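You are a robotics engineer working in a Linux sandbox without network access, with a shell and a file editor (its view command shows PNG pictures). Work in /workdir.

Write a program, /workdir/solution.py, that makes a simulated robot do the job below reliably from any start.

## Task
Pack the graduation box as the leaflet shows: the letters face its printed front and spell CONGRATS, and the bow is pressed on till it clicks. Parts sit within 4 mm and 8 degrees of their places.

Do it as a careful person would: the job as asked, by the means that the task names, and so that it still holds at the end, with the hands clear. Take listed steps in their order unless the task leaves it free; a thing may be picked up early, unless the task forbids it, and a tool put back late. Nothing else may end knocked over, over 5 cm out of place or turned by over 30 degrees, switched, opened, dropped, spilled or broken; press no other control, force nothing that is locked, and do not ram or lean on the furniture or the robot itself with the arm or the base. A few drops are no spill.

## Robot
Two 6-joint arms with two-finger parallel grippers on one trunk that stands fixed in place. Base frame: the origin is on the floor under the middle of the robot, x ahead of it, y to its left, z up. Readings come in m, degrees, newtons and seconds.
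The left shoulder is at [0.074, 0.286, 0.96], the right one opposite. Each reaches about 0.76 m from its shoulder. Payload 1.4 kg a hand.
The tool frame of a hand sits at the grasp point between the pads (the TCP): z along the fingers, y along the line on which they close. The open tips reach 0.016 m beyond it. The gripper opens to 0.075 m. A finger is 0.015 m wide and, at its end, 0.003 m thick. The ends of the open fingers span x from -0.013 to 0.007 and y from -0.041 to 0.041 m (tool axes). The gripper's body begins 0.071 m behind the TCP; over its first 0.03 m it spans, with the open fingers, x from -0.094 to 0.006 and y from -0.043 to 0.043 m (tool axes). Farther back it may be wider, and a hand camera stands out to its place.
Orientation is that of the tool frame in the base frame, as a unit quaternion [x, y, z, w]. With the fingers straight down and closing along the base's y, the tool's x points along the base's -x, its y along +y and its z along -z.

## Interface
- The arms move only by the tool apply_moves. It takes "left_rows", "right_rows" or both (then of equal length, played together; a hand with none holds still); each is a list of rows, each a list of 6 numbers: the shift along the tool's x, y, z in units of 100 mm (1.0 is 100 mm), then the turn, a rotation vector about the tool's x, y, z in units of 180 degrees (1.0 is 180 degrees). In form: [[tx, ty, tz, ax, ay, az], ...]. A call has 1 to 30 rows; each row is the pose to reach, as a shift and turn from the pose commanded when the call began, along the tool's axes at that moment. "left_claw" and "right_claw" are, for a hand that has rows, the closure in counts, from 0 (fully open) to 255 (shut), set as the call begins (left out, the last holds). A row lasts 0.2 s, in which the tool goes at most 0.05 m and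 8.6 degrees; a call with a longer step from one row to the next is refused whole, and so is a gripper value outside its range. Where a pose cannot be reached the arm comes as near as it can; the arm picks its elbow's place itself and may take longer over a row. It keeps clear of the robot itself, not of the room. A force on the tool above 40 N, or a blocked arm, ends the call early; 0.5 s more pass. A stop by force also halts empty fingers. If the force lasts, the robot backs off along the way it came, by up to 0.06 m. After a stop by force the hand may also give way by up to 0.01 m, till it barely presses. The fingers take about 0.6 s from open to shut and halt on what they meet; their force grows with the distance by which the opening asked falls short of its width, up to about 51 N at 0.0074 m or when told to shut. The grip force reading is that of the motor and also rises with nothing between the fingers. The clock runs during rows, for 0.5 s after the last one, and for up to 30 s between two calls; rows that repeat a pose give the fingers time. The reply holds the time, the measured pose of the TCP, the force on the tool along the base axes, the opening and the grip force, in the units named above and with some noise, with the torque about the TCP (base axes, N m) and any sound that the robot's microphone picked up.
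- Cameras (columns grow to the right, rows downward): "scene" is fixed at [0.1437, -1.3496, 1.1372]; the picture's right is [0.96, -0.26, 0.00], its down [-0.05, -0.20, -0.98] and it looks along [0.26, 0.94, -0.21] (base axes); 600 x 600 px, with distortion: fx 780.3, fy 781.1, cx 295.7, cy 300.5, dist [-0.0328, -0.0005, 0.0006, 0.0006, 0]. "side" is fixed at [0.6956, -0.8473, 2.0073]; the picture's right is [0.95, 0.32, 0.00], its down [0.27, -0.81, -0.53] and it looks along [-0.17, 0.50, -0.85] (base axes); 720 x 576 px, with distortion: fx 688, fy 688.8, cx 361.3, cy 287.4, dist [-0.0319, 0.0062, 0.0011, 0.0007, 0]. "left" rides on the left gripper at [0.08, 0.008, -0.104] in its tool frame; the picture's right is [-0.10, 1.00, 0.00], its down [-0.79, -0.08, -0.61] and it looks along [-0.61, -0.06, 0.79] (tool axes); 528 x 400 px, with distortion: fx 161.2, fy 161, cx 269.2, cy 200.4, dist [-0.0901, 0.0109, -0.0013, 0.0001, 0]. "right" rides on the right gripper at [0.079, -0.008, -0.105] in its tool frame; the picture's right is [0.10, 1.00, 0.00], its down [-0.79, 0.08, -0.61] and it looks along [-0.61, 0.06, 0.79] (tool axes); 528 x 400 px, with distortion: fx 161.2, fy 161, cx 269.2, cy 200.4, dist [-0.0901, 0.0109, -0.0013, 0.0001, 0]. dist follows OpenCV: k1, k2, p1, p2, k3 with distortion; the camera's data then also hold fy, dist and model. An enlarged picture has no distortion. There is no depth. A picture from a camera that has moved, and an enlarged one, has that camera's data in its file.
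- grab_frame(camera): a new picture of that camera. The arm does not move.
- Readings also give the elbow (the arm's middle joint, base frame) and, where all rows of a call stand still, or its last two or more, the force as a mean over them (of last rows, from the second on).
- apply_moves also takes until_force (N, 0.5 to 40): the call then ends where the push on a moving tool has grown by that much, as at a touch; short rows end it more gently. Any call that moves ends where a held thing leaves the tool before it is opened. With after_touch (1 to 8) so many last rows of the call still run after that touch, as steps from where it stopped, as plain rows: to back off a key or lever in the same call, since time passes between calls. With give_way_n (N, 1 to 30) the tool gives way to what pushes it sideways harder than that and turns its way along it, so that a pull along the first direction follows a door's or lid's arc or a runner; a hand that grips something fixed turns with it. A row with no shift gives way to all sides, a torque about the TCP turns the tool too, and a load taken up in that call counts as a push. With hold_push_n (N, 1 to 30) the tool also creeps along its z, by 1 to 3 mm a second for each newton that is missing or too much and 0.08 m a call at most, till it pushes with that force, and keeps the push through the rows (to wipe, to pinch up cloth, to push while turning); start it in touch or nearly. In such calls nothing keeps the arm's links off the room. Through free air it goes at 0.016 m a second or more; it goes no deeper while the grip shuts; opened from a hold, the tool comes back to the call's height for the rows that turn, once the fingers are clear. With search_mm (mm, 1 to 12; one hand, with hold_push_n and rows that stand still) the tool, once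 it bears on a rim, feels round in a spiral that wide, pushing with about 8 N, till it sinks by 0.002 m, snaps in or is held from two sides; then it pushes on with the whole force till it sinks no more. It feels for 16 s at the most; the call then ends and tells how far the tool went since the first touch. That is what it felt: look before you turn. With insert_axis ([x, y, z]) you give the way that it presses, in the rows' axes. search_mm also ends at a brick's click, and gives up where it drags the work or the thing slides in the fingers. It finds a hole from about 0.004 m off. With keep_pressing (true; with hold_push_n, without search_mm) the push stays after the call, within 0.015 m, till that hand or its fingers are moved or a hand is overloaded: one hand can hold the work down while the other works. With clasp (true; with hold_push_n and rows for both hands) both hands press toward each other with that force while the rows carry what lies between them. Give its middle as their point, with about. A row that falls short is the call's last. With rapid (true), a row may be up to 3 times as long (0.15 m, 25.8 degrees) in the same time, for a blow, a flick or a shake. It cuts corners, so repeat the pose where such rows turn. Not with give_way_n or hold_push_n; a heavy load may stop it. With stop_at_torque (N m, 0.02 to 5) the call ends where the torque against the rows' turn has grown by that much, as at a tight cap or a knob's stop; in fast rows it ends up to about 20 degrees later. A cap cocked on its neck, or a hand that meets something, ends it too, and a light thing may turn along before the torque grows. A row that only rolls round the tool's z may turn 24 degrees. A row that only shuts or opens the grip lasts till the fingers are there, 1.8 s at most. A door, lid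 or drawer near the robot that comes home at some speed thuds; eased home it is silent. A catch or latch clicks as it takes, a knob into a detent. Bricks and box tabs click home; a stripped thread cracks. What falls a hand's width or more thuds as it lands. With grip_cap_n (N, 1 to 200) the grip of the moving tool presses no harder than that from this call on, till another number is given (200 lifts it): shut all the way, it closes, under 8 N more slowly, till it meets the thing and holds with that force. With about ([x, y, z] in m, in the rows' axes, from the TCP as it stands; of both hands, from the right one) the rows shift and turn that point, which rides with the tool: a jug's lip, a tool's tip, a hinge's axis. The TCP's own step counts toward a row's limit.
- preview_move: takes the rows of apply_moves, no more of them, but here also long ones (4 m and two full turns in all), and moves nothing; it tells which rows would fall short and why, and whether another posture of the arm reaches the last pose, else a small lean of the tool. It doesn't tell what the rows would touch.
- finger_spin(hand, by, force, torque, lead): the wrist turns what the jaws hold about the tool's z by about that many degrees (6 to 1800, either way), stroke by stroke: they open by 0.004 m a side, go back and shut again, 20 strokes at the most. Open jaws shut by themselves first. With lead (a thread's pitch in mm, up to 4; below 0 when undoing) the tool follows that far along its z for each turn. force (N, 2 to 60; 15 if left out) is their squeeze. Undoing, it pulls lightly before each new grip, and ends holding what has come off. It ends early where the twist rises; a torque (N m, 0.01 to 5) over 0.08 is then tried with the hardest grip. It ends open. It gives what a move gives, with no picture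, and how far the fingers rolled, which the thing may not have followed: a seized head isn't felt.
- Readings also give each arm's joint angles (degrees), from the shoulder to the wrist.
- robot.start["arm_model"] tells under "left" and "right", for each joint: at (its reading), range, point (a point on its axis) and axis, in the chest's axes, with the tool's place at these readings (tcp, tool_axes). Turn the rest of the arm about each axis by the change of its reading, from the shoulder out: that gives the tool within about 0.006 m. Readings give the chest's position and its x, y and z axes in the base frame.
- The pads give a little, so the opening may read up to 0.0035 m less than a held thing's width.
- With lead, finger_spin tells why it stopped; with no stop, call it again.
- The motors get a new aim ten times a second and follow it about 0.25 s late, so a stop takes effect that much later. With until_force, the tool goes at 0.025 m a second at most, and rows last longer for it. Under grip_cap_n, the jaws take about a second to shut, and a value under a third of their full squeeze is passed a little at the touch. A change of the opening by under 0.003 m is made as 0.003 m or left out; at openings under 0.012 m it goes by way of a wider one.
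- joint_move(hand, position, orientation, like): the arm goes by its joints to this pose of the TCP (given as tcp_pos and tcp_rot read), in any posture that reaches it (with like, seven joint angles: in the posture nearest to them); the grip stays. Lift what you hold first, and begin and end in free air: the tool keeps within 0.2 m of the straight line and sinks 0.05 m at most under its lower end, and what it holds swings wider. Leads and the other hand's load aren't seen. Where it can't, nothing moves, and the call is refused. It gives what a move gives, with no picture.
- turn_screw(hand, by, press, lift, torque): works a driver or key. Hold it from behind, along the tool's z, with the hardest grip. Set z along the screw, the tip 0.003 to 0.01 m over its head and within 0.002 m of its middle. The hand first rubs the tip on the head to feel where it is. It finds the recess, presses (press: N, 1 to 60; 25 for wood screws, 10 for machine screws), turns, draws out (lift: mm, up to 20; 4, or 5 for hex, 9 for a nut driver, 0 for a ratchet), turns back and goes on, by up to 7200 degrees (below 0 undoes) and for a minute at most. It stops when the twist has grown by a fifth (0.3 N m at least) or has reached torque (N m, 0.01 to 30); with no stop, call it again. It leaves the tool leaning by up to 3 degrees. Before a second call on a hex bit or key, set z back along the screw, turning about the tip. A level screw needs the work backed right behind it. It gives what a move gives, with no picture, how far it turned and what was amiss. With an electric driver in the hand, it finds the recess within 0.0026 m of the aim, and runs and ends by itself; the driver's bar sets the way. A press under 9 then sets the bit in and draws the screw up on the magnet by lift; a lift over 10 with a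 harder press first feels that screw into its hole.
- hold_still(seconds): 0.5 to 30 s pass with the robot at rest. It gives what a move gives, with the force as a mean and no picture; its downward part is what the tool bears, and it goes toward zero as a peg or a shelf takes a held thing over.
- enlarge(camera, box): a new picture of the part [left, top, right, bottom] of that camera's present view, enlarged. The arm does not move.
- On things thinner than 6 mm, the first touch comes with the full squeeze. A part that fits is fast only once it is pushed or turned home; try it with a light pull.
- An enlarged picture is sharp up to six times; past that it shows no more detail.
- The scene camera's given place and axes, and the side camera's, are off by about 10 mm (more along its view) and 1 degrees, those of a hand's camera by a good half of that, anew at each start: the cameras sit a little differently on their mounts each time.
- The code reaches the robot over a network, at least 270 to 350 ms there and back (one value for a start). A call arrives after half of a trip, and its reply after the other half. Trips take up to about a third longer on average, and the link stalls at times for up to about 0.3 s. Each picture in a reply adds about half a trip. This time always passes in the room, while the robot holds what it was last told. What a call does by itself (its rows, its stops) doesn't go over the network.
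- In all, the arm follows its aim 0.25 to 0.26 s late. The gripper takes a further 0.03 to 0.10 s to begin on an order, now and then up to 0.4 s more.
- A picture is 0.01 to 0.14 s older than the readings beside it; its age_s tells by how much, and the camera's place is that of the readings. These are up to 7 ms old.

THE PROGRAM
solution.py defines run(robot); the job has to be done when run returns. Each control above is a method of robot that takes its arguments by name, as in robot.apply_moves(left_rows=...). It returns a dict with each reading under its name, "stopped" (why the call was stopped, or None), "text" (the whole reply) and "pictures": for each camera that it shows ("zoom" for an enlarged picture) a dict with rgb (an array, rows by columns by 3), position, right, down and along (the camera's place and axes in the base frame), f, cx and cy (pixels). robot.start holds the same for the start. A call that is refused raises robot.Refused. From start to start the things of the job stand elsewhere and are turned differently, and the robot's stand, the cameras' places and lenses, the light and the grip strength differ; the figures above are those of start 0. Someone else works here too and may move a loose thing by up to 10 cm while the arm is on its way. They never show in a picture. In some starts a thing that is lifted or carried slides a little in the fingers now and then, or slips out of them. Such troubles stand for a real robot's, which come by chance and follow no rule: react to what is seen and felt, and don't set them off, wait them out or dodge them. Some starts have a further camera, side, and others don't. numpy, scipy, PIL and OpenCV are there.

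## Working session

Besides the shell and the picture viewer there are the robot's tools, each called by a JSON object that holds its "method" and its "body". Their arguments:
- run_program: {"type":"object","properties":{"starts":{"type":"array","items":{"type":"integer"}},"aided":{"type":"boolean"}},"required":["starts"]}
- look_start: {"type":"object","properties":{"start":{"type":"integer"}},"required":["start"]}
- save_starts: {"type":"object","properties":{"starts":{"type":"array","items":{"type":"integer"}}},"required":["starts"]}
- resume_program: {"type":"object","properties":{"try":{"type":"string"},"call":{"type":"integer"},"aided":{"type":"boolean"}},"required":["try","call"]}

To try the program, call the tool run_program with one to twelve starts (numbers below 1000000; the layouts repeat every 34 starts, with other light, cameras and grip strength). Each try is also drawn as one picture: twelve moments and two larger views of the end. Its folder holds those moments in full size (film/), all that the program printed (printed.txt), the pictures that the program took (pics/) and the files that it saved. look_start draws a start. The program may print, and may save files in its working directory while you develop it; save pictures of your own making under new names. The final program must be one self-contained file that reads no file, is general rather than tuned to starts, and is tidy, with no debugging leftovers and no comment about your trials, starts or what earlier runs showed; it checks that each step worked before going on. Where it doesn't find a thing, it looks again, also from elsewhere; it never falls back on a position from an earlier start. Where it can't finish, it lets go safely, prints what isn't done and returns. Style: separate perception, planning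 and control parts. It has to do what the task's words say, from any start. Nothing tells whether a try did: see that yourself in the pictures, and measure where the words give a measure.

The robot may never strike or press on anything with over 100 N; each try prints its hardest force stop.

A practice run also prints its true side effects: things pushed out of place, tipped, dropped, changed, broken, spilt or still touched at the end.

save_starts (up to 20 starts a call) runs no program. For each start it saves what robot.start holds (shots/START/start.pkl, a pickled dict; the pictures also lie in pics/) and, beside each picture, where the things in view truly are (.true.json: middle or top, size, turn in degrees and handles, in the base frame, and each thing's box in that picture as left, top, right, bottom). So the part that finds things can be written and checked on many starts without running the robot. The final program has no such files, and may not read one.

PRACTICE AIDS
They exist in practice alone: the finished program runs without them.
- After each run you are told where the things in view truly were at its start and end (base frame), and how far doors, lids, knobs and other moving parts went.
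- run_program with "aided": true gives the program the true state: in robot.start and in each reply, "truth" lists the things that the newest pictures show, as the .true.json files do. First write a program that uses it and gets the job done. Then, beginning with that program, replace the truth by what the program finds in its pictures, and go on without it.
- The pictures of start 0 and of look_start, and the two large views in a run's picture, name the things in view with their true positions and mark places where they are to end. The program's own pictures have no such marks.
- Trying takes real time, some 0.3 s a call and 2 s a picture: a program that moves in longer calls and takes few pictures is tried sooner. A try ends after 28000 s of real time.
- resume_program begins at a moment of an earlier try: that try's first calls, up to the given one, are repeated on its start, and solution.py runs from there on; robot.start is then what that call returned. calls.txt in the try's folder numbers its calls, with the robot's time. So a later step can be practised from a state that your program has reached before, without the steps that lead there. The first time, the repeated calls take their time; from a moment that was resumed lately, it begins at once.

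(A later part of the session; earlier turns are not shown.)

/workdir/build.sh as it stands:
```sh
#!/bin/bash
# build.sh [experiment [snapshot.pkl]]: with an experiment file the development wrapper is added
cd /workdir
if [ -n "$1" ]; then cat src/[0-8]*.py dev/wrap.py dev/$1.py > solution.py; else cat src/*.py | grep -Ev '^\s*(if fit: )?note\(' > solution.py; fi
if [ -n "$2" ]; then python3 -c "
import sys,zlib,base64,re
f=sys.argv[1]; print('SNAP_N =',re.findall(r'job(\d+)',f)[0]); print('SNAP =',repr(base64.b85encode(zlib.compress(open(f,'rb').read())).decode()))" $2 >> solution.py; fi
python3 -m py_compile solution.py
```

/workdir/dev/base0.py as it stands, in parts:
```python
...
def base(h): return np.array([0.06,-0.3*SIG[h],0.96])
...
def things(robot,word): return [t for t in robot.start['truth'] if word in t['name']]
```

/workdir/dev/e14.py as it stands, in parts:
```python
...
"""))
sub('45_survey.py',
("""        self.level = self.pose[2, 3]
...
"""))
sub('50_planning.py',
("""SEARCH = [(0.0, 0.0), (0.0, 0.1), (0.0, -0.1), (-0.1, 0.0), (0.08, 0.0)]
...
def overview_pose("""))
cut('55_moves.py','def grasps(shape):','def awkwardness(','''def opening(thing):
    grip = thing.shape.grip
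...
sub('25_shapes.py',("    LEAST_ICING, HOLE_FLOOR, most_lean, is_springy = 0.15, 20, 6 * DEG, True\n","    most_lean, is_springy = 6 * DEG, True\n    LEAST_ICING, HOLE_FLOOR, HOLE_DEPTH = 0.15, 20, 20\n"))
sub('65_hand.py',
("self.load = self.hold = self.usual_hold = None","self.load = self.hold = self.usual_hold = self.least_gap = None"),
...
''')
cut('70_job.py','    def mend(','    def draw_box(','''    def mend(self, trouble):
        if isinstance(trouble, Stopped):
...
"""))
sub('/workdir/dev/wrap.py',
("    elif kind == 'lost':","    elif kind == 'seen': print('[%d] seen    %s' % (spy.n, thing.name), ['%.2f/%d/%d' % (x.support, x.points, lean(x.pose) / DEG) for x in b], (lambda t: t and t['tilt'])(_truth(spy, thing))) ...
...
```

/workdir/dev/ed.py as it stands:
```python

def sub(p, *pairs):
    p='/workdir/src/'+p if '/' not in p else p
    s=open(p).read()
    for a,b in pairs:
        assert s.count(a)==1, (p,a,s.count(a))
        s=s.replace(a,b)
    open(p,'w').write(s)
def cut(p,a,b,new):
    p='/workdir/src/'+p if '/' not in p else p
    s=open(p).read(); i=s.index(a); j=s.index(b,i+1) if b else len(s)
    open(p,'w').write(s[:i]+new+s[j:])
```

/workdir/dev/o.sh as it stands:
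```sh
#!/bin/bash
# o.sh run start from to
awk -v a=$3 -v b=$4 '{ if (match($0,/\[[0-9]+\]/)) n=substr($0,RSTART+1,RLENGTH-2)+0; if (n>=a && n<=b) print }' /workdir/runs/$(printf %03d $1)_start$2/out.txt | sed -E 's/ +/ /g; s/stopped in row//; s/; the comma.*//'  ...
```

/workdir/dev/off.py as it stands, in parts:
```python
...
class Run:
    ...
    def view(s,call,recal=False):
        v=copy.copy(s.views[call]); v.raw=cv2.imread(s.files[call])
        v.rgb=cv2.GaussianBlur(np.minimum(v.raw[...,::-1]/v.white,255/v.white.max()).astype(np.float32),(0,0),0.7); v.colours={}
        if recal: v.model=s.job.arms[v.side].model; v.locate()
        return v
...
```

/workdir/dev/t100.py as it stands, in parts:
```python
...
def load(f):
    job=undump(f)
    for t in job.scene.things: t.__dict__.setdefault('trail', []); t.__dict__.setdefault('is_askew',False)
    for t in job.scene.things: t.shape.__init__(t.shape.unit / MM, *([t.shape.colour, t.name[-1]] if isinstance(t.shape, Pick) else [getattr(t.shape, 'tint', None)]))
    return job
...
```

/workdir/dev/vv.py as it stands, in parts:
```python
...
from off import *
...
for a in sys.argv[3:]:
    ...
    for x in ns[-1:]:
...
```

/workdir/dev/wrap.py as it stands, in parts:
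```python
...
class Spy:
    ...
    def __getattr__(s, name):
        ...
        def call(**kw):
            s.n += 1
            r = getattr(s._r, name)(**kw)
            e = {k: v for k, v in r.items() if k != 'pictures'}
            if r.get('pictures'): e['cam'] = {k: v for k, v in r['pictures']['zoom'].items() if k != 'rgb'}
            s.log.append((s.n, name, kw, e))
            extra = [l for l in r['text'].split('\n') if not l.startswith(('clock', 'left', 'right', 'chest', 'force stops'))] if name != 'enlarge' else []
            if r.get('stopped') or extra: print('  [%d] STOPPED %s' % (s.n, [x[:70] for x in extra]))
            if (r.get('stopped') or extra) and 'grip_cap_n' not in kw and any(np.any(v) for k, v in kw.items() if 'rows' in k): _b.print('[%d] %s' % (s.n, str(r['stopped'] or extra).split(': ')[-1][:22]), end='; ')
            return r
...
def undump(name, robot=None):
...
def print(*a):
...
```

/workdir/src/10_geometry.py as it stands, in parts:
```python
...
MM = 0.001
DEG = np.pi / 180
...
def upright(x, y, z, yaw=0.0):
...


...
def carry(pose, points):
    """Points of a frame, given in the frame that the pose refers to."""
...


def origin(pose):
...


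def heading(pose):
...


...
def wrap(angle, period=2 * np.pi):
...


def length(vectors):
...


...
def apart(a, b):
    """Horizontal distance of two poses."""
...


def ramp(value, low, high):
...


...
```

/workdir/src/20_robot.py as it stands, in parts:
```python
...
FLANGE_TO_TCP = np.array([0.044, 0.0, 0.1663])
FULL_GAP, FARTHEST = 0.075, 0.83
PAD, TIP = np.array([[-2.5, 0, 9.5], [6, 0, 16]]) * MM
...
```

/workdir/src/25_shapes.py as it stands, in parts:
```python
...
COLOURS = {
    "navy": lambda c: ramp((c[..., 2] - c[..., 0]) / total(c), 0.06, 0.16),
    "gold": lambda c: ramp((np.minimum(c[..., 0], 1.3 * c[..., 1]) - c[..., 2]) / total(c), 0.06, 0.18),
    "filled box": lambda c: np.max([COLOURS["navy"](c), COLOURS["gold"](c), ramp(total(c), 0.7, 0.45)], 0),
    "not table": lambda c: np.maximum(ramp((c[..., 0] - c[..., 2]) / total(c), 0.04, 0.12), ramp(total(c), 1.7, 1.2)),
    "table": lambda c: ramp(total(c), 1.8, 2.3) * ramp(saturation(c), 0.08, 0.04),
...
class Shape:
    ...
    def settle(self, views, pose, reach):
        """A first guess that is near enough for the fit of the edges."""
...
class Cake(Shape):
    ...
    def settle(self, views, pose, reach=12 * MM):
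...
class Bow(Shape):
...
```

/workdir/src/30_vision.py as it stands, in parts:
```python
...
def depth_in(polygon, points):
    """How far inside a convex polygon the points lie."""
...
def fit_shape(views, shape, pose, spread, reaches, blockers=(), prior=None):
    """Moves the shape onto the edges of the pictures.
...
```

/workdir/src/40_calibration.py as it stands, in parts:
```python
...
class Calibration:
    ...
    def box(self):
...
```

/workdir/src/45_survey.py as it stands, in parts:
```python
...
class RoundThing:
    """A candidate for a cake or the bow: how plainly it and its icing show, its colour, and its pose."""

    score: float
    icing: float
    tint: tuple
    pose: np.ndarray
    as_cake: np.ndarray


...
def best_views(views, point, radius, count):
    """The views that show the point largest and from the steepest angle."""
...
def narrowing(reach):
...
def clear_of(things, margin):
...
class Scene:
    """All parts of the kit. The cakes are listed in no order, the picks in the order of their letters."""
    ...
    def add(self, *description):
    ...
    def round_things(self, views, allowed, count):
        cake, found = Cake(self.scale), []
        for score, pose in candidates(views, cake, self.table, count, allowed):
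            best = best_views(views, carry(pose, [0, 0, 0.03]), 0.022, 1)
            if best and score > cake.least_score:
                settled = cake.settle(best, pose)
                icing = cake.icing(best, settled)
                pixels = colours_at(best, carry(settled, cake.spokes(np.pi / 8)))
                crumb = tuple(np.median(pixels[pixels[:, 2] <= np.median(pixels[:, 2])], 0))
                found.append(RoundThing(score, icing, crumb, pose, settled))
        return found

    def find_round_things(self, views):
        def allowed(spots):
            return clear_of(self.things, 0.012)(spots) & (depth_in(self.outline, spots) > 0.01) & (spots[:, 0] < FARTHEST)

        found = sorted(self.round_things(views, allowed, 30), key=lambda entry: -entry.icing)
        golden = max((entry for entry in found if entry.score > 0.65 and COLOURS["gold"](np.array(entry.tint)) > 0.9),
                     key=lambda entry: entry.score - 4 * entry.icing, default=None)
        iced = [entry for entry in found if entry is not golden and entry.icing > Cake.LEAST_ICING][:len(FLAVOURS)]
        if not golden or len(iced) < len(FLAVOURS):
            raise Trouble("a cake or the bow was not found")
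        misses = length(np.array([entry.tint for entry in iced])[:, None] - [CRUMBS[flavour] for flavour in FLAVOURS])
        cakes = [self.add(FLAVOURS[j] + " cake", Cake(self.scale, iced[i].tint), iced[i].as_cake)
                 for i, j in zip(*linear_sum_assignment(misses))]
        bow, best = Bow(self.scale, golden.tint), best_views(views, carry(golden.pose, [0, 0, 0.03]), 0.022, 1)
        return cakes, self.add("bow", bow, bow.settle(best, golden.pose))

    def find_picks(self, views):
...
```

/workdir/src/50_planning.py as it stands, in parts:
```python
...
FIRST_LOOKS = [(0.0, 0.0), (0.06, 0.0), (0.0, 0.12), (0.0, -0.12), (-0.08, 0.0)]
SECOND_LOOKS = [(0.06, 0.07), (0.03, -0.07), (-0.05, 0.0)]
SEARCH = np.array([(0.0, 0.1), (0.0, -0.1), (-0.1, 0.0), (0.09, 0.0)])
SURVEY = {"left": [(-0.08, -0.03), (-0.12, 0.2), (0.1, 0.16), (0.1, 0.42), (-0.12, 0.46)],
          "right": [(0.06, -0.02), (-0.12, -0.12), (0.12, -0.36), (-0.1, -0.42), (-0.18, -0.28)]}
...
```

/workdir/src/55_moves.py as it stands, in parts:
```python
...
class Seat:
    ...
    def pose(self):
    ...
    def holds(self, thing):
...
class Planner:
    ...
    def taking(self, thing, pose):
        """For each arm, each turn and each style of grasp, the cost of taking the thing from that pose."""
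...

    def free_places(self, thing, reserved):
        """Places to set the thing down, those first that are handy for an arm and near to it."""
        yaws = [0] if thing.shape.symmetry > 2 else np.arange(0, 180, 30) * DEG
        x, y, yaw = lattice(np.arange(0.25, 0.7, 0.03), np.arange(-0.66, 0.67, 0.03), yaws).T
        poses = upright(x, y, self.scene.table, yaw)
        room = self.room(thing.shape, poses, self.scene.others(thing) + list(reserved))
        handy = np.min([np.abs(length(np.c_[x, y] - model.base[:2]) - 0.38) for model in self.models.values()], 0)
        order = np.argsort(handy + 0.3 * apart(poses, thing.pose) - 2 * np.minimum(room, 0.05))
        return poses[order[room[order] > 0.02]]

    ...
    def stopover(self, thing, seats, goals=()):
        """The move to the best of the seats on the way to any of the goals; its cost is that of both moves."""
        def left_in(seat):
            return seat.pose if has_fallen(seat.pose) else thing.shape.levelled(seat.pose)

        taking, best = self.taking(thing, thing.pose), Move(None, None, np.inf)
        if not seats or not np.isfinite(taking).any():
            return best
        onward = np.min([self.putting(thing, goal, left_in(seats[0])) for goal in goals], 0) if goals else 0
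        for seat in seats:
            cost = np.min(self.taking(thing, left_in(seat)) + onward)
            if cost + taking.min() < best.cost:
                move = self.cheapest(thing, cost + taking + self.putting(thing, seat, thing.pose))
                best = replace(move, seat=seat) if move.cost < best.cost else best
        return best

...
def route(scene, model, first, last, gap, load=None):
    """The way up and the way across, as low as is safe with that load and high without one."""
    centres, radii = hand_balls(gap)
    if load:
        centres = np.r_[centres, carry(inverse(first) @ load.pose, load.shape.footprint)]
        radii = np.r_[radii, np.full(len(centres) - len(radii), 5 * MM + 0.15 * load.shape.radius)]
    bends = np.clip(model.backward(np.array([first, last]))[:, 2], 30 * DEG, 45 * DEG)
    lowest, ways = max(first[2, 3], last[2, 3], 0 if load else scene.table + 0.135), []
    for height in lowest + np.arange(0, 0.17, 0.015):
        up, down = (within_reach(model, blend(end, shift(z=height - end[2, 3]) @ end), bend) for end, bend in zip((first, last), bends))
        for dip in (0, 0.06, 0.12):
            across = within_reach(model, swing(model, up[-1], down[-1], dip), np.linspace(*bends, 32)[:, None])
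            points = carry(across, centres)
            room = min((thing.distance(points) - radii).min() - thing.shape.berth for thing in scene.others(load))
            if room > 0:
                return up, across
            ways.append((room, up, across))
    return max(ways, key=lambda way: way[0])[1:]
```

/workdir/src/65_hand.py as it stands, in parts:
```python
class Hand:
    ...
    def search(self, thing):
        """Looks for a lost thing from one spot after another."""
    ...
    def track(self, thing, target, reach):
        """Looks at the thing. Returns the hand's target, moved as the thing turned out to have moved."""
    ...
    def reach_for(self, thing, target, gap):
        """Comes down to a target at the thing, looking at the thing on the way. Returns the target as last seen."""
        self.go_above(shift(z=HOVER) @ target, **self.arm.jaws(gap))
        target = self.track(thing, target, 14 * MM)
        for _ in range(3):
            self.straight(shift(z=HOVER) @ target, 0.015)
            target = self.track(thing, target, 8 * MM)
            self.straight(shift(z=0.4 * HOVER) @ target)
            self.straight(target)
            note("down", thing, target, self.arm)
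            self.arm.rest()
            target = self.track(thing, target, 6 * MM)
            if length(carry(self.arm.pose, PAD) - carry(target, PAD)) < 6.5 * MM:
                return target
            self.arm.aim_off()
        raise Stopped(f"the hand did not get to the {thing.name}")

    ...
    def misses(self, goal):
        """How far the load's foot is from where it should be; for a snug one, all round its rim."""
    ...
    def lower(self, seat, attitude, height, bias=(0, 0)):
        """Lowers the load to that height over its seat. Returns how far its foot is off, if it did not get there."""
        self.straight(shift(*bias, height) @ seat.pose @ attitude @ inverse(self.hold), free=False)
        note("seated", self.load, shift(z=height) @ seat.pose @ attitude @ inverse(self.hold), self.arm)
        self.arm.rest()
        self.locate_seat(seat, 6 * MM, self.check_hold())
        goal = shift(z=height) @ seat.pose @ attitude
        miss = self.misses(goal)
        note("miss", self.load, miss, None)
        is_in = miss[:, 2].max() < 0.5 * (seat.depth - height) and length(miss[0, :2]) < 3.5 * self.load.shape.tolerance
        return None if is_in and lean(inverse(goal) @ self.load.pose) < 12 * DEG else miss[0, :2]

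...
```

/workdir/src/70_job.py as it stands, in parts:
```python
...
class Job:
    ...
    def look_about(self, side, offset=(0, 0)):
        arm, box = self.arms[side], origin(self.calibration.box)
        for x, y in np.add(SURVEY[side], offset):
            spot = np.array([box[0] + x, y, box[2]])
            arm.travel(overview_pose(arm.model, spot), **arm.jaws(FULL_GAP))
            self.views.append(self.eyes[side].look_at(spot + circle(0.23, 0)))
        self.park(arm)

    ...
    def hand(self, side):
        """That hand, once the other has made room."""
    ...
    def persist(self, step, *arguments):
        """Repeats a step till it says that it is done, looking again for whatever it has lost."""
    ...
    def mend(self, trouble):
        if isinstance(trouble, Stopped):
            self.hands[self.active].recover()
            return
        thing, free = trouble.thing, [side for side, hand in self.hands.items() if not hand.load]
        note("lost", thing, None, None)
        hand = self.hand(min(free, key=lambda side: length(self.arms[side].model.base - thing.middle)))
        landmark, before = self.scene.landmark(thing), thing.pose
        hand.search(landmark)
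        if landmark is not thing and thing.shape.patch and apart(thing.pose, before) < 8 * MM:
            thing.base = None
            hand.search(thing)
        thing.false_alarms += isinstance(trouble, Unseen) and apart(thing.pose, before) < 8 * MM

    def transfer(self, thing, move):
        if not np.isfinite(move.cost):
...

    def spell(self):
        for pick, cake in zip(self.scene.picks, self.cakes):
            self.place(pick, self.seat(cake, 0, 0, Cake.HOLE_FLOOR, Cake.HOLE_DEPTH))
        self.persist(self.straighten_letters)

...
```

View /workdir/dev/g.png

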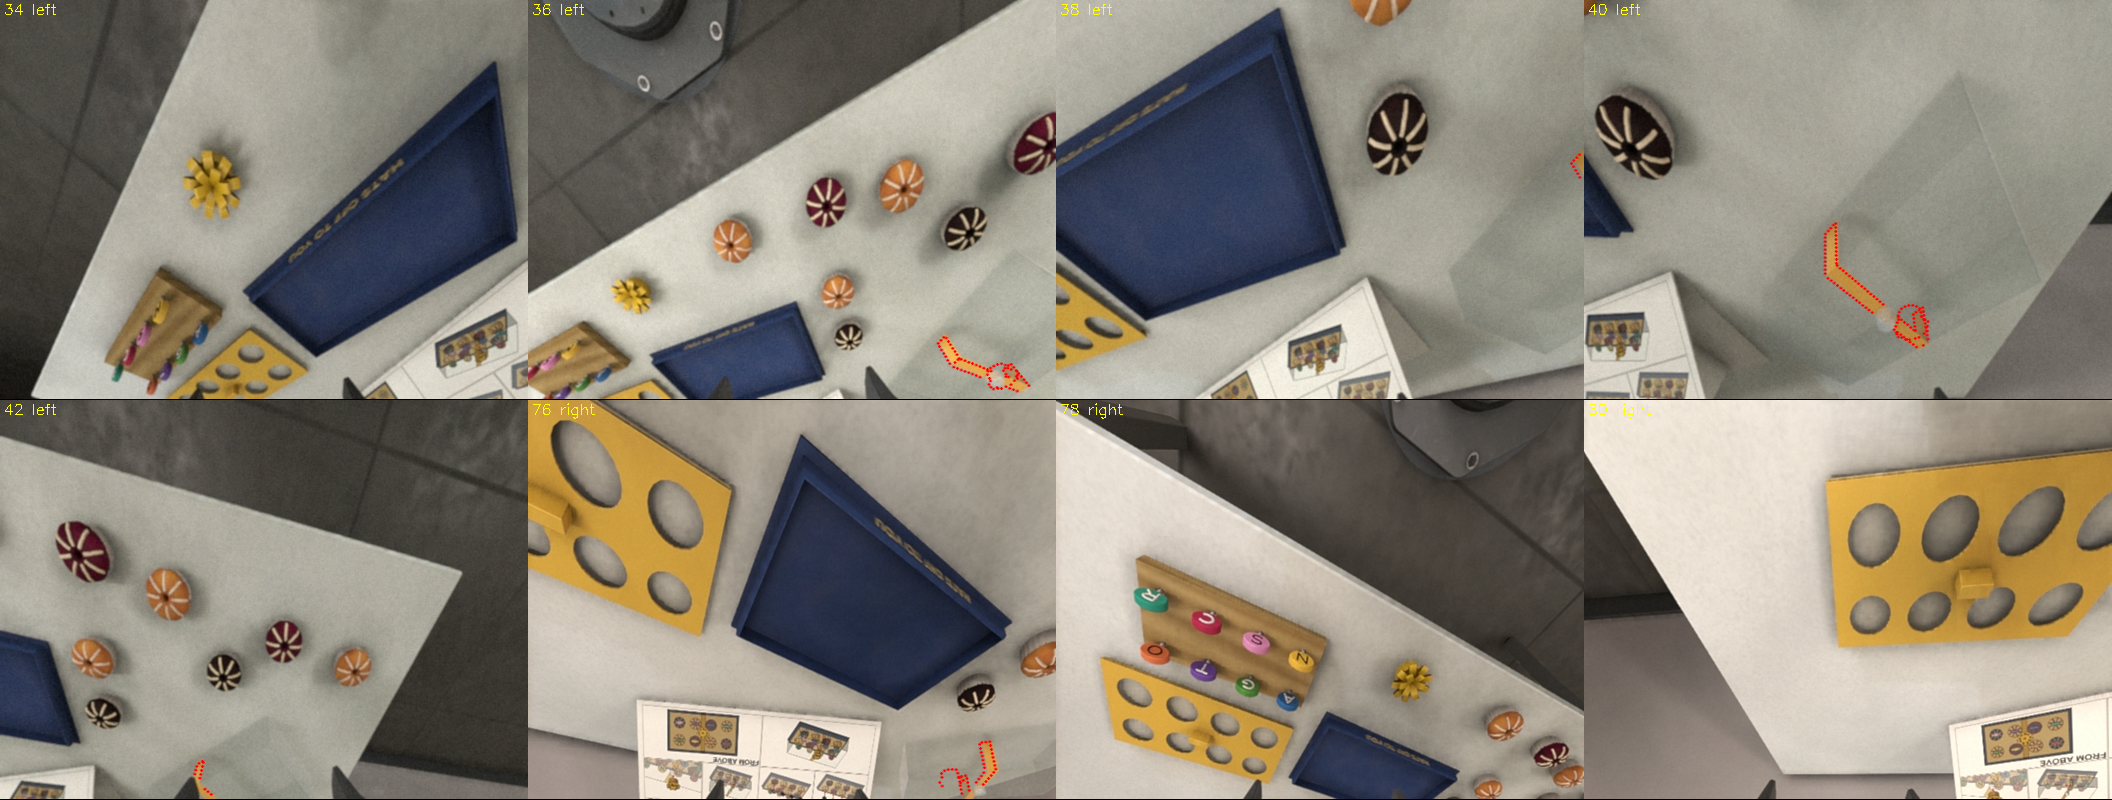

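```bash
cd /workdir/dev && cat > t125.py <<'E'
from t100 import *
import re
def all_surveys():
    for d in sorted(glob.glob('/workdir/runs/0[3-9]*')):
        fs=[f for f in glob.glob(d+'/job[0-9]*.pkl') if int(re.findall(r'job(\d+)',f)[0])<120]
        if fs and os.path.exists(d+'/log.pkl'):
            n=int(d[14:17]); s=int(d.split('start')[1]); R=Run(n,s); R.job=undump(min(fs,key=lambda f:int(re.findall(r'job(\d+)',f)[0])))
            try: V=[R.view(v.call,True) for v in R.job.views]
            except Exception: continue
            yield n,s,R,V
if __name__=='__main__':
  for n,s,R,V in all_surveys():
    sc=R.job.scene; S=Scene(V,sc.box.pose,sc.scale,[0,0,.96]); T=S.things[:5]
    found=S.round_things(V,lambda p:clear_of(T,.012)(p)&(depth_in(S.outline,p)>.01)&(p[:,0]<FARTHEST),30); out=[]
    for e in found:
        if COLOURS['gold'](np.array(e.tint))<0.5: continue
        bow=Bow(S.scale,e.tint); b=best_views(V,carry(e.pose,[0,0,.03]),.022,1); p=bow.settle(b,e.pose)
        f=fit_shape(b,bow,p,[.006,.006,.002,.01,.01,.2],narrowing(.004)); out.append((f.support,e.score,e.icing,f.points,apart(p,S.bow.pose)<.02))
    out.sort(reverse=True); print(n,s,' | '.join('%.2f %.2f %.2f%s'%(o[0],o[1],o[2],'*' if o[4] else '') for o in out[:2]),end=' ;; ')
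E
python3 t125.py
```

```text
30 12 0.92 1.00 0.09* | 0.34 1.00 0.42 ;; 30 2 0.96 1.00 0.10* | 0.38 1.00 0.44 ;; 31 12 0.94 1.00 0.08* | 0.33 1.00 0.43 ;; 31 2 0.96 1.00 0.11* | 0.39 0.73 0.57 ;; 32 46 1.00 0.99 0.09* | 0.39 1.00 0.40 ;; 37 0 0.88 0.99 0.11* | 0.38 0.49 0.60 ;; 38 0 0.91 0.99 0.11* | 0.42 0.97 0.42 ;; 38 3 0.89 1.00 0.07* | 0.47 0.99 0.46 ;; 38 4 0.94 1.00 0.07* | 0.46 1.00 0.37 ;; 41 37 0.93 1.00 0.08* | 0.42 1.00 0.35 ;; 43 1 0.80 1.00 0.10* | 0.43 1.00 0.27 ;; 43 15 1.00 1.00 0.08* | 0.38 0.97 0.41 ;; 43 4 0.82 1.00 0.10* | 0.44 1.00 0.36 ;; 43 5 0.88 1.00 0.12* | 0.56 1.00 0.38 ;; 43 6 0.87 1.00 0.11* | 0.52 1.00 0.27 ;; 43 7 0.92 1.00 0.11* | 0.39 0.78 0.71 ;; 43 8 0.98 1.00 0.10* | 0.49 1.00 0.39 ;; 43 9 0.91 0.99 0.10* | 0.42 1.00 0.49 ;; 44 1 0.80 1.00 0.08* | 0.41 1.00 0.47 ;; 44 15 0.88 1.00 0.08* | 0.40 0.94 0.45 ;; 44 3 0.86 0.99 0.08* | 0.48 0.97 0.45 ;; 44 5 0.87 0.99 0.13* | 0.50 1.00 0.40 ;; 44 6 0.86 1.00 0.10* | 0.50 1.00 0.27 ;; 44 7 0.89 1.00 0.11* | 0.39 0.72 0.71 ;; 44 8 0.96 1.00 0.12* | 0.43 1.00 0.39 ;; 44 9 0.81 0.98 0.09* | 0.42 1.00 0.49 ;; 48 1 0.85 0.99 0.09* | 0.37 1.00 0.47 ;; 48 10 0.91 0.99 0.12* | 0.39 0.95 0.41 ;; 48 11 0.94 0.96 0.09* | 0.39 0.86 0.66 ;; 48 14 0.85 0.98 0.11* | 0.49 1.00 0.41 ;; 48 2 0.95 1.00 0.10* | 0.41 0.72 0.57 ;; 48 3 0.89 1.00 0.07* | 0.45 0.93 0.45 ;; 48 5 0.83 0.97 0.12* | 0.47 1.00 0.41 ;; 48 8 0.94 0.99 0.11* | 0.38 0.67 0.64 ;; 50 2 0.94 0.99 0.10* | 0.40 0.72 0.56 ;; 50 8 0.94 1.00 0.11* | 0.42 1.00 0.40 ;; 51 2 0.97 0.98 0.11* | 0.46 0.99 0.29 ;; 51 8 0.96 0.99 0.11* | 0.37 0.99 0.43 ;; 52 8 0.98 1.00 0.11* | 0.47 0.98 0.39 ;; 55 2 0.96 1.00 0.11* | 0.36 0.71 0.55 ;; 55 8 0.96 1.00 0.12* | 0.40 0.98 0.39 ;; 56 10 0.94 0.99 0.12* | 0.37 0.99 0.27 ;; 57 10 0.91 0.99 0.12* | 0.38 0.95 0.41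 ;; 57 8 0.96 1.00 0.11* | 0.45 0.98 0.40 ;; 58 10 0.89 0.99 0.13* | 0.36 0.96 0.40 ;; 58 8 0.98 1.00 0.11* | 0.42 1.00 0.39 ;; 59 2 0.97 1.00 0.10* | 0.39 1.00 0.46 ;; 59 8 0.93 1.00 0.11* | 0.40 1.00 0.39 ;; 60 2 0.95 1.00 0.10* | 0.38 0.74 0.57 ;; 61 2 0.94 0.99 0.11* | 0.37 1.00 0.50 ;; 61 8 0.96 1.00 0.11* | 0.40 1.00 0.38 ;; 62 12 0.92 1.00 0.08* | 0.39 1.00 0.39 ;; 62 13 0.80 1.00 0.12* | 0.43 0.67 0.75 ;; 62 16 0.86 0.98 0.10* | 0.52 1.00 0.42 ;; 62 8 0.96 1.00 0.11* | 0.42 1.00 0.39 ;; 63 0 0.88 0.99 0.11* | 0.42 0.97 0.44 ;; 63 12 0.98 1.00 0.08* | 0.38 1.00 0.42 ;; 63 14 0.88 0.99 0.11* | 0.47 1.00 0.41 ;; 63 42 0.88 1.00 0.06* | 0.42 0.96 0.44 ;; 64 14 0.87 0.99 0.10* | 0.45 1.00 0.40 ;; 64 15 1.00 1.00 0.08* | 0.42 0.95 0.39 ;; 64 2 0.93 0.98 0.11* | 0.40 0.74 0.56 ;; 64 9 0.84 0.98 0.09* | 0.40 1.00 0.50 ;; 66 17 0.91 1.00 0.16* | 0.42 0.88 0.55 ;; 66 19 0.88 1.00 0.11 | 0.44 0.96 0.37 ;; 66 9 0.87 0.98 0.08* | 0.42 1.00 0.44 ;; 
```

```bash
cd /workdir/dev && python3 - <<'E'
from ed import *
sub('45_survey.py',
('''    """A candidate for a cake or the bow: how plainly it and its icing show, its colour, and its pose."""

    score: float
    icing: float
    tint: tuple
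    pose: np.ndarray
    as_cake: np.ndarray
''','''    """A candidate for a cake or the bow: how plainly its icing shows, its colour, and how it fits as either."""

    icing: float
    tint: tuple
    as_cake: np.ndarray
    as_bow: Fit
'''),
("""        cake, found = Cake(self.scale), []
""","""        cake, bow, found = Cake(self.scale), Bow(self.scale), []
"""),
("""                found.append(RoundThing(score, icing, crumb, pose, settled))
""","""                as_bow = fit_shape(best, bow, bow.settle(best, pose), [6 * MM, 6 * MM, 2 * MM, DEG, DEG, 10 * DEG], narrowing(4 * MM))
                found.append(RoundThing(icing, crumb, settled, as_bow))
"""),
("""        golden = max((entry for entry in found if entry.score > 0.65 and COLOURS["gold"](np.array(entry.tint)) > 0.9),
                     key=lambda entry: entry.score - 4 * entry.icing, default=None)
""","""        golden = max((entry for entry in found if entry.as_bow.support > Bow.finding_support),
                     key=lambda entry: entry.as_bow.support, default=None)
"""),
("""        bow, best = Bow(self.scale, golden.tint), best_views(views, carry(golden.pose, [0, 0, 0.03]), 0.022, 1)
        return cakes, self.add("bow", bow, bow.settle(best, golden.pose))
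""","""        pose = golden.as_bow.pose
        return cakes, self.add("bow", Bow(self.scale, golden.tint), upright(*origin(pose)[:2], self.table, heading(pose)))
"""))
sub('50_planning.py',
("""SECOND_LOOKS = [(0.06, 0.07), (0.03, -0.07), (-0.05, 0.0)]""","""SECOND_LOOKS = [(0.06, 0.07), (-0.07, -0.06), (0.0, 0.15)]"""),
("""SURVEY = {"left": [(-0.08, -0.03), (-0.12, 0.2), (0.1, 0.16), (0.1, 0.42), (-0.12, 0.46)],""",
 """SURVEY = {"left": [(-0.08, -0.03), (-0.26, 0.05), (-0.12, 0.2), (0.1, 0.16), (0.1, 0.42), (-0.12, 0.46), (-0.28, 0.36)],"""))
sub('70_job.py',
("spot = np.array([box[0] + x, y, box[2]])","spot = np.array([max(box[0] + x, NEAREST), y, box[2]])"))
sub('20_robot.py',("FULL_GAP, FARTHEST = 0.075, 0.83","FULL_GAP, NEAREST, FARTHEST = 0.075, 0.23, 0.83"))
E
cat > t126.py <<'E'
from t125 import *
for n,s,R,V in all_surveys():
    if n<43: continue
    sc=R.job.scene; S=Scene(V,sc.box.pose,sc.scale,[0,0,.96]); T=S.things[:5]
    found=S.round_things(V,lambda p:clear_of(T,.012)(p)&(depth_in(S.outline,p)>.01)&(p[:,0]<FARTHEST),30)
    found.sort(key=lambda e:-e.as_bow.support); b=found.pop(0); b2=found[0].as_bow.support; found.sort(key=lambda e:-e.icing)
    print('%d:%d/%d %d/%d'%(s,100*b.as_bow.support,100*b2,100*found[7].icing,100*found[8].icing if len(found)>8 else -9),end=' | ')
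E
python3 t126.py
```

```text
1:81/48 26/8 | 15:100/38 31/5 | 4:81/43 32/3 | 5:87/55 29/2 | 6:87/52 24/3 | 7:91/38 56/7 | 8:95/46 39/3 | 9:90/45 30/4 | 1:79/40 27/8 | 15:88/39 31/5 | 3:86/48 33/5 | 5:87/51 29/4 | 6:86/51 25/-9 | 7:90/40 50/6 | 8:95/40 39/3 | 9:79/44 30/5 | 1:85/39 28/8 | 10:91/42 29/6 | 11:96/39 51/6 | 14:84/48 28/5 | 2:95/38 27/4 | 3:86/45 30/3 | 5:82/47 29/4 | 8:94/36 43/3 | 2:95/38 28/4 | 8:93/42 39/3 | 2:97/42 28/4 | 8:95/38 42/3 | 8:98/45 39/4 | 2:94/36 27/4 | 8:93/39 38/3 | 10:94/37 27/6 | 10:92/41 29/6 | 8:96/43 39/3 | 10:90/34 27/6 | 8:97/46 39/3 | 2:95/38 27/4 | 8:95/40 39/3 | 2:95/43 28/5 | 2:95/34 28/4 | 8:96/39 38/4 | 12:92/37 39/3 | 13:80/45 32/8 | 16:84/49 34/4 | 8:95/42 38/3 | 0:83/41 25/5 | 12:97/34 39/8 | 14:92/52 29/4 | 42:88/41 38/2 | 14:86/50 31/2 | 15:97/41 30/5 | 2:94/40 43/4 | 9:86/41 29/4 | 17:91/42 32/4 | 19:89/42 26/5 | 9:86/40 31/7 | 
```

```bash
cd /workdir/dev && python3 - <<'E'
from ed import *
sub('55_moves.py',
("""    def free_places(self, thing, reserved):
""","""    def hazard(self, thing, poses):
        \"\"\"The cost of carrying a thing that may slip to these places: a long way, or near the table's edge.\"\"\"
        return 8 * apart(poses, thing.pose) + 8 * ramp(depth_in(self.scene.outline, origin(poses)[..., :2]), 0.16, 0.03) ** 2

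    def free_places(self, thing, reserved):
"""),
("""        order = np.argsort(handy + 0.3 * apart(poses, thing.pose) - 2 * np.minimum(room, 0.05))
""","""        order = np.argsort(handy + 0.04 * self.hazard(thing, poses) - 2 * np.minimum(room, 0.05))
"""),
("""            cost = np.min(self.taking(thing, left_in(seat)) + onward)
""","""            cost = np.min(self.taking(thing, left_in(seat)) + onward) + hazard
"""),
("""        for seat in seats:
            cost""","""        hazards = self.hazard(thing, np.array([seat.pose for seat in seats]))
        for seat, hazard in zip(seats, hazards - hazards.min()):
            cost"""),
("""            if room > 0:
                return up, across
""","""            if load:
                inside = depth_in(scene.outline, origin(across)[:, :2])
                room = min(room, inside.min() - min(inside[0], inside[-1], 0.1) + 5 * MM)
            if room > 0:
                return up, across
"""),
("""as low as is safe with that load and high without one.""","""high without a load, and with one as low as is safe and over the table."""))
E
(python3 t123.py 0 1 2 3 4 5 6 7 8 9 > a.txt &  python3 t123.py 10 11 12 13 14 15 16 17 19 > b.txt; wait); cat a.txt b.txt | sed -E 's/C O N G R A T S/../'
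```

```text
0 r>tbl18/16 l'>tbl19/25 bow>tbl35/16 box'(0.42,-0.02,17) ins'48/8>tbl9/15 ins'36/3 c l' r l32/2 l40/3 r l52/6 c .. lid bow 11s
1 l>tbl14/15 bow'>tbl15/10 box'(0.43,-0.00,23) ins'32/2 c l r l l r44/4 l c .. lid52/6>tbl18/27 lid bow' 10s
2 l>tbl10/13 box'(0.48,-0.00,7) TOW ins' c l r l l36/2 r32/2 l c .. lid54/8>tbl15/20 lid bow' 12s
3 r>tbl21/16 bow'>tbl13/20 box'(0.44,-0.02,16) ins'54/8>tbl12/22 ins' c l r l36/2 l r l44/5 c54/8 .. lid40/8 bow' 9s
4 ins'36/3 c' l'36/2 r' l'40/4 l r'40/3 l40/4 c40/4 .. lid36/3 bow' 4s
5 bow>tbl29/13 box(0.57,0.03,33) ins'54/13>tbl8/20 ins'36/3 c l32/3 r40/3 l48/6 l r l40/4 c54/8 C C' O40/12 N40/12 G40/13 R A T S lid54/9>tbl9/18 lid36/2 bow36/2 8s
6 l>tbl7/12 l'>tbl13/15 bow'>tbl27/21 box'(0.45,-0.06,3) ins' c l' r32/2 l'36/3 l r l c32/2 .. lid36/4 bow' 11s
7 c>tbl26/17 l'>tbl30/20 bow'>tbl32/14 box'(0.50,-0.06,27) ins' c44/5 l' r l l'36/2 r'32/3 l c .. lid36/3 bow' 8s
8 c>tbl13/15 l'>tbl39/22 box'(0.43,-0.08,5) ins'36/4 c l' r32/2 l' l r l c32/2 .. lid32/2 TROUBLE the bow is out of reach 8s
9 c>tbl14/19 bow>tbl27/22 box(0.47,0.10,1) ins'56/13>tbl13/23 ins'36/3 c l r32/2 l l r56/11 l c C C' O O' N' G R R' A T S lid52/8>tbl15/19 lid bow 12s
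10 c>tbl14/16 bow'>tbl24/26 box'(0.44,-0.03,1) ins'48/8>tbl7/23 ins'36/4 c l r l32/2 l r l32/4 c .. lid40/7 bow' 9s
11 l>tbl17/21 l'>tbl17/18 bow>tbl27/15 box'(0.44,-0.04,34) ins'48/7>tbl15/16 ins' c l' r l36/2 l r l c32/2 .. lid bow 13s
12 ins' c l' r' l' l r l c32/2 .. lid bow' 5s
13 ins' c l r' l' l r l'40/3 c32/2 .. lid bow' 5s
14 c>tbl14/13 r>tbl22/16 bow'>tbl18/17 box'(0.44,-0.02,9) ins'54/9>tbl22/20 ins' c l r l36/2 l r l c .. lid62/12>tbl24/19 lid bow' 11s
15 c>tbl30/16 l>tbl5/11 bow'32/3>tbl19/22 box(0.49,-0.05,14) TOW ins'44/15 c l32/3 r36/3 l48/4 l r l54/9 c40/4 .. lid36/3 bow'36/3 10s
16 c'>tbl31/15 l>tbl35/15 bow'>tbl25/18 box'(0.42,-0.01,8) ins'36/3 c l r l32/2 l r l c' .. lid bow' 7s
17 l>tbl12/14 bow>tbl24/23 box'(0.49,-0.00,11) ins'36/3 c l r l36/3 l r l56/11 c .. lid36/5 bow 10s
19 l>tbl21/16 box(0.51,0.05,13) ins'36/3 c l r l36/2 l r l c C C' O O' N G R A T S lid44/10 TROUBLE the bow is out of reach 7s
```

```bash
cd /workdir/dev && ./o.sh 66 19 1078 1112 110; python3 vv.py 66 3 19:1089 19:1093 19:1095
```

```text
[1080] locate pick G sup 0.96 n 138 d 0.3 0.1 -7.3 | 9.3 -2.6 0.7 | truth -4.3 -2.3 0.7 yaw -89.1
[1080] result pick G 348.5 -207.3 -22.7 yaw -44.2 False
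== pick G right tilt 52 cost 8.2 lean 67 hand -15 -> chocolate cake lean 0
[1084] locate pick G sup 0.94 n 109 d 1.1 -0.5 -2.3 | 3.4 -1.2 -0.2 | truth -3.4 -3.4 -0.4 yaw -88.8
[1086] locate pick G sup 0.92 n 136 d 0.5 -2.5 3.5 | -4.5 3.4 1.0 | truth -2.7 -5.0 1.2 yaw -87.4
[1088] down pick G err 1.5 -0.3 12.5 | 0.0 -0.2 0.4 gap 38.0 grip 0.1 F 0.9 -0.3 8.1 J3 61
[1090] locate pick G sup 0.83 n 139 d 0.8 -0.3 -0.3 | 0.6 1.9 1.7 | truth -2.1 -5.0 0.7 yaw -84.3
[1092] locate pick G sup 0.77 n 133 d -1.3 0.3 -0.8 | 1.1 0.6 0.5 | truth -3.5 -4.8 0.1 yaw -83.0
[1094] down pick G err 2.5 0.9 11.1 | 0.0 -0.2 0.3 gap 38.4 grip 1.6 F -5.5 1.7 9.9 J3 59
[1096] locate pick G sup 0.73 n 139 d 1.5 0.1 0.7 | 1.0 1.5 1.6 | truth -2.3 -4.6 0.9 yaw -80.2
[1098] locate pick G sup 0.74 n 133 d -1.2 0.3 -0.4 | 0.6 0.4 0.3 | truth -3.5 -4.3 0.6 yaw -79.5
 [1099] STOPPED ['stops so far: 1, the hardest at 40 N', ' 4 (right hand): the force on the tool passed its li
 [1100] STOPPED ['stops so far: 1, the hardest at 40 N']
== pick G right tilt 53 cost 9.6 lean 68 hand -15 -> chocolate cake lean 0
 [1101] STOPPED ['stops so far: 1, the hardest at 40 N']
 [1102] STOPPED ['stops so far: 1, the hardest at 40 N']
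 [1103] STOPPED ['stops so far: 1, the hardest at 40 N']
[1104] locate pick G sup 0.77 n 111 d -0.9 1.8 -3.9 | 2.9 -3.4 -2.1 | truth -4.3 -3.3 -1.8 yaw -82.6
 [1105] STOPPED ['stops so far: 1, the hardest at 40 N']
[1106] locate pick G sup 0.80 n 134 d 1.2 -0.1 1.2 | -0.0 -0.3 -0.0 | truth -3.1 -3.4 -0.6 yaw -82.9
 [1107] STOPPED ['stops so far: 1, the hardest at 40 N']
 [1108] STOPPED ['stops so far: 1, the hardest at 40 N']
[1108] down pick G err -2.0 -0.7 3.2 | 0.0 0.4 -0.0 gap 38.0 grip 0.5 F -1.3 -0.1 3.0 J3 64
 [1109] STOPPED ['stops so far: 1, the hardest at 40 N']
[1110] locate pick G sup 0.83 n 140 d 0.3 -1.1 1.6 | -1.3 2.0 1.3 | truth -2.9 -4.1 0.2 yaw -80.9
 [1111] STOPPED ['stops so far: 1, the hardest at 40 N']
[1111] gripped pick G err -2.3 -0.1 2.9 | 1.6 -1.4 -1.1 gap 6.9 grip 42.6 F 0.4 0.2 2.4 J3 64
 [1112] STOPPED ['stops so far: 1, the hardest at 40 N']Traceback (most recent call last):
  File "/workdir/dev/vv.py", line 6, in <module>
    ns=[x for x in R.notes if 'calls' in x and x['calls'][-1]==c]; v=R.view(c); items=[]; lab=a
                                                                     ~~~~~~^^^
  File "/workdir/dev/off.py", line 16, in view
    v=copy.copy(s.views[call]); v.raw=cv2.imread(s.files[call])
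                ~~~~~~~^^^^^^
KeyError: 1089
```

View /workdir/dev/g.png

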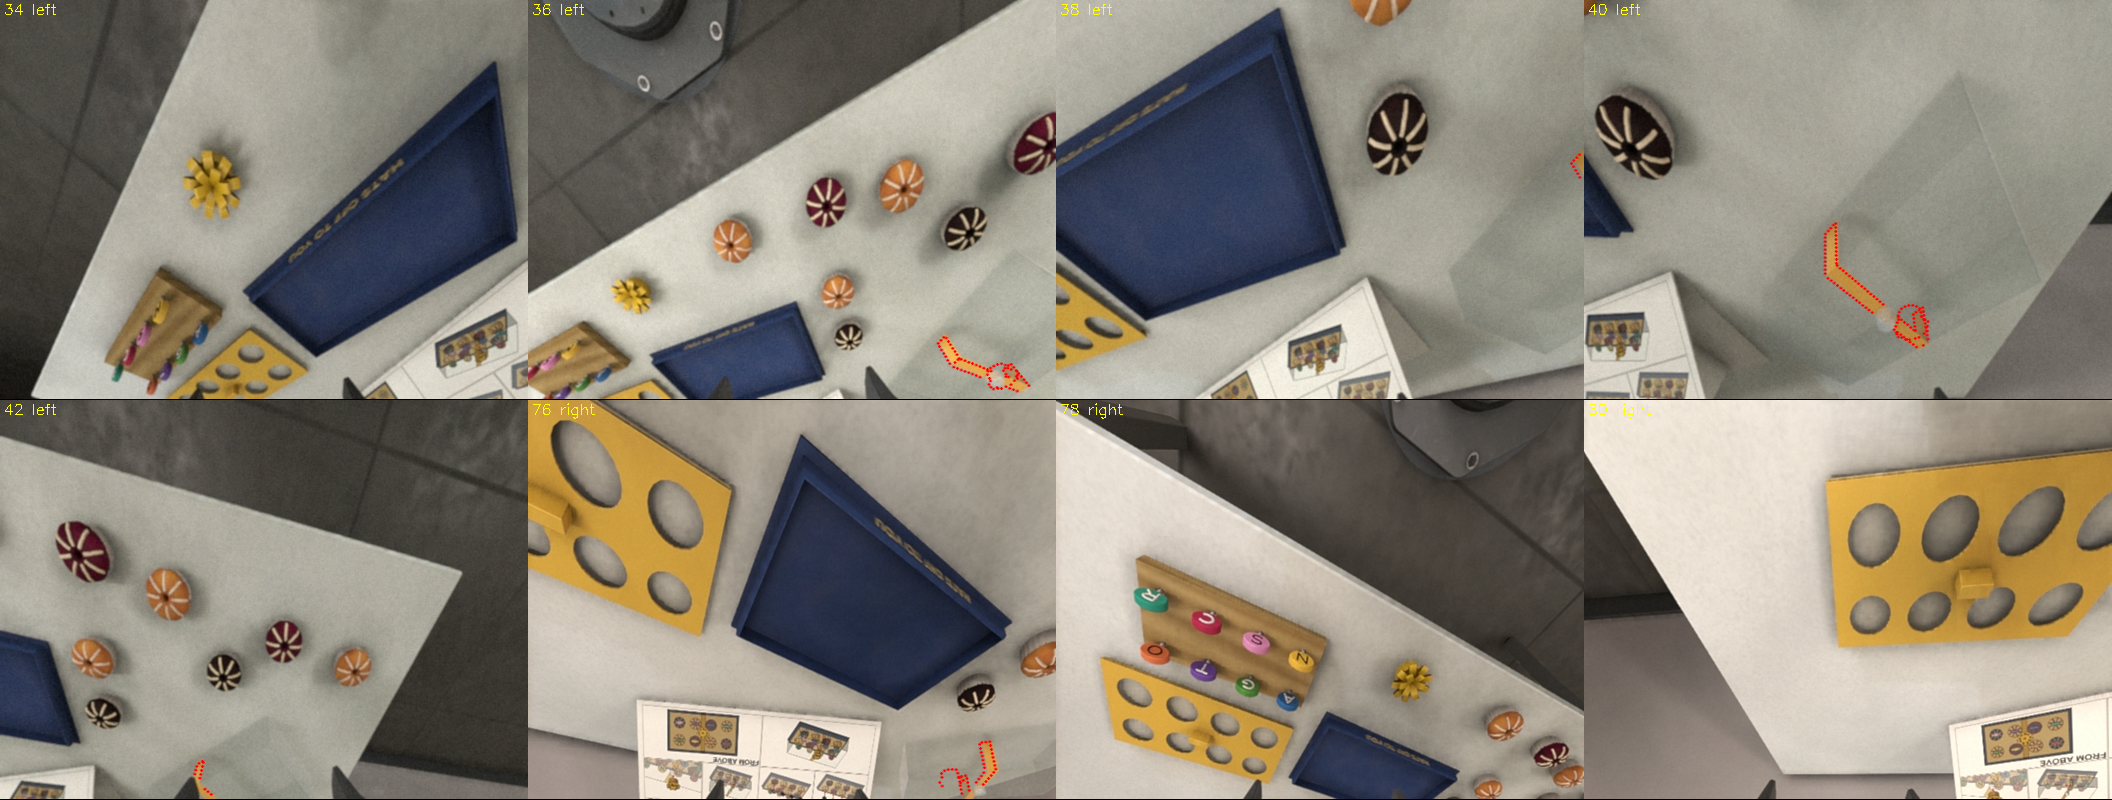

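```bash
cd /workdir/runs && grep -H " down " 0[4-6]*/out.txt | sed -E 's/\/out.txt:/ /; s/ +/ /g' | awk '{for(i=1;i<=NF;i++) if($i=="err"){z=$(i+3); if (z>6.5||z<-6.5) print $1,$2,$4,$5,$(i+1),$(i+2),z,$NF}}' | tr '\n' ';'; grep -h " down " 0[4-6]*/out.txt | wc -l
```

```text
043_start1 [160] chocolate err 1.3 -4.1 8.7 113;043_start1 [339] lemon cake -1.9 -9.4 -12.3 83;043_start15 [188] insert err 3.2 -1.3 7.0 26;043_start15 [254] insert err 3.8 -0.5 9.7 26;043_start4 [249] lemon cake 5.1 -5.4 11.8 126;043_start4 [310] lemon cake 0.1 7.9 -13.1 77;043_start5 [165] insert err 1.5 15.4 16.2 49;043_start5 [176] insert err 0.6 10.5 12.9 49;043_start6 [116] lemon cake 4.8 4.4 9.8 92;043_start7 [116] lemon cake -51.7 -84.2 7.7 87;043_start8 [140] bow err 1.4 12.4 13.4 98;043_start8 [156] bow err 0.7 6.2 6.6 97;043_start9 [132] insert err -3.5 19.6 9.5 59;048_start11 [144] lemon cake 0.6 3.1 23.3 104;048_start3 [367] chocolate err 5.8 0.1 12.0 35;048_start3 [373] chocolate err -2.4 0.8 -6.8 31;050_start8 [606] red velvet -0.3 -0.1 8.3 88;050_start8 [612] red velvet 4.6 -2.2 7.0 88;066_start19 [1088] pick G 1.5 -0.3 12.5 61;066_start19 [1094] pick G 2.5 0.9 11.1 59;066_start9 [169] insert err 3.8 -0.1 9.3 31;066_start9 [777] pick G 4.2 -2.4 14.8 49;066_start9 [783] pick G 5.6 -2.9 7.1 57;066_start9 [887] pick G 6.5 2.8 17.7 70;066_start9 [893] pick G 0.1 0.2 19.3 70;066_start9 [899] pick G -0.5 -0.1 19.2 70;856
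```

```bash
cd /workdir/dev && python3 - <<'E'
from ed import *
sub('65_hand.py',
("""        target = self.track(thing, target, 14 * MM)
        for _ in range(3):
""","""        target, misses = self.track(thing, target, 14 * MM), [np.inf]
        while len(misses) == 1 or misses[-1] < 0.75 * misses[-2]:
"""),
("""            if length(carry(self.arm.pose, PAD) - carry(target, PAD)) < 6.5 * MM:
""","""            misses.append(length(carry(self.arm.pose, PAD) - carry(target, PAD)))
            if misses[-1] < 6.5 * MM:
"""),
("""        is_in = miss[:, 2].max() < 0.5 * (seat.depth - height) and length(miss[0, :2]) < 3.5 * self.load.shape.tolerance
""","""        if seat.base.shape:
            is_in = miss[:, 2].max() < 0.5 * (seat.depth - height) and length(miss[0, :2]) < 3.5 * self.load.shape.tolerance
        else:
            is_in = miss[:, 2].min() < 0.5 * seat.depth and length(miss[0, :2]) < 15 * MM
"""))
sub('70_job.py',
("""            thing.base = None
            hand.search(thing)
""","""            thing.base = None
            hand.search(thing)
            if thing in self.seats and self.seats[thing].holds(thing):
                thing.base = self.seats[thing].base
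"""),
("""    def spell(self):
""","""    def spell(self):
        self.persist(self.draw_box)
"""))
sub('/workdir/dev/wrap.py',("'chest', 'force stops'","'chest', 'force stops', 'stops so far'"))
E
python3 t123.py 5 7 9 15 19; cd ..; ./build.sh x7
```

```text
5 bow>tbl29/13 box(0.57,0.03,33) ins'54/13>tbl8/20 ins'36/3 c l32/3 r40/3 l48/6 l r l40/4 c54/8 C C' O40/12 N40/12 G40/13 R A T S lid54/9>tbl9/18 lid36/2 bow36/2 8s
7 c>tbl26/17 l'>tbl30/20 bow'>tbl32/14 box'(0.50,-0.06,27) ins' c44/5 l' r l l'36/2 r'32/3 l c C O N G R A T S lid36/3 bow' 8s
9 c>tbl14/19 bow>tbl27/22 box(0.47,0.10,1) ins'56/13>tbl13/23 ins'36/3 c l r32/2 l l r56/11 l c C C' O O' N' G R R' A T S lid52/8>tbl15/19 lid bow 12s
15 c>tbl30/16 l>tbl5/11 bow'32/3>tbl19/22 box(0.49,-0.05,14) TOW ins'44/15 c l32/3 r36/3 l48/4 l r l54/9 c40/4 C O N G R A T S lid36/3 bow'36/3 10s
19 l>tbl21/16 box(0.51,0.05,13) ins'36/3 c l r l36/2 l r l c C C' O O' N G R A T S lid44/10 TROUBLE the bow is out of reach 7s
```

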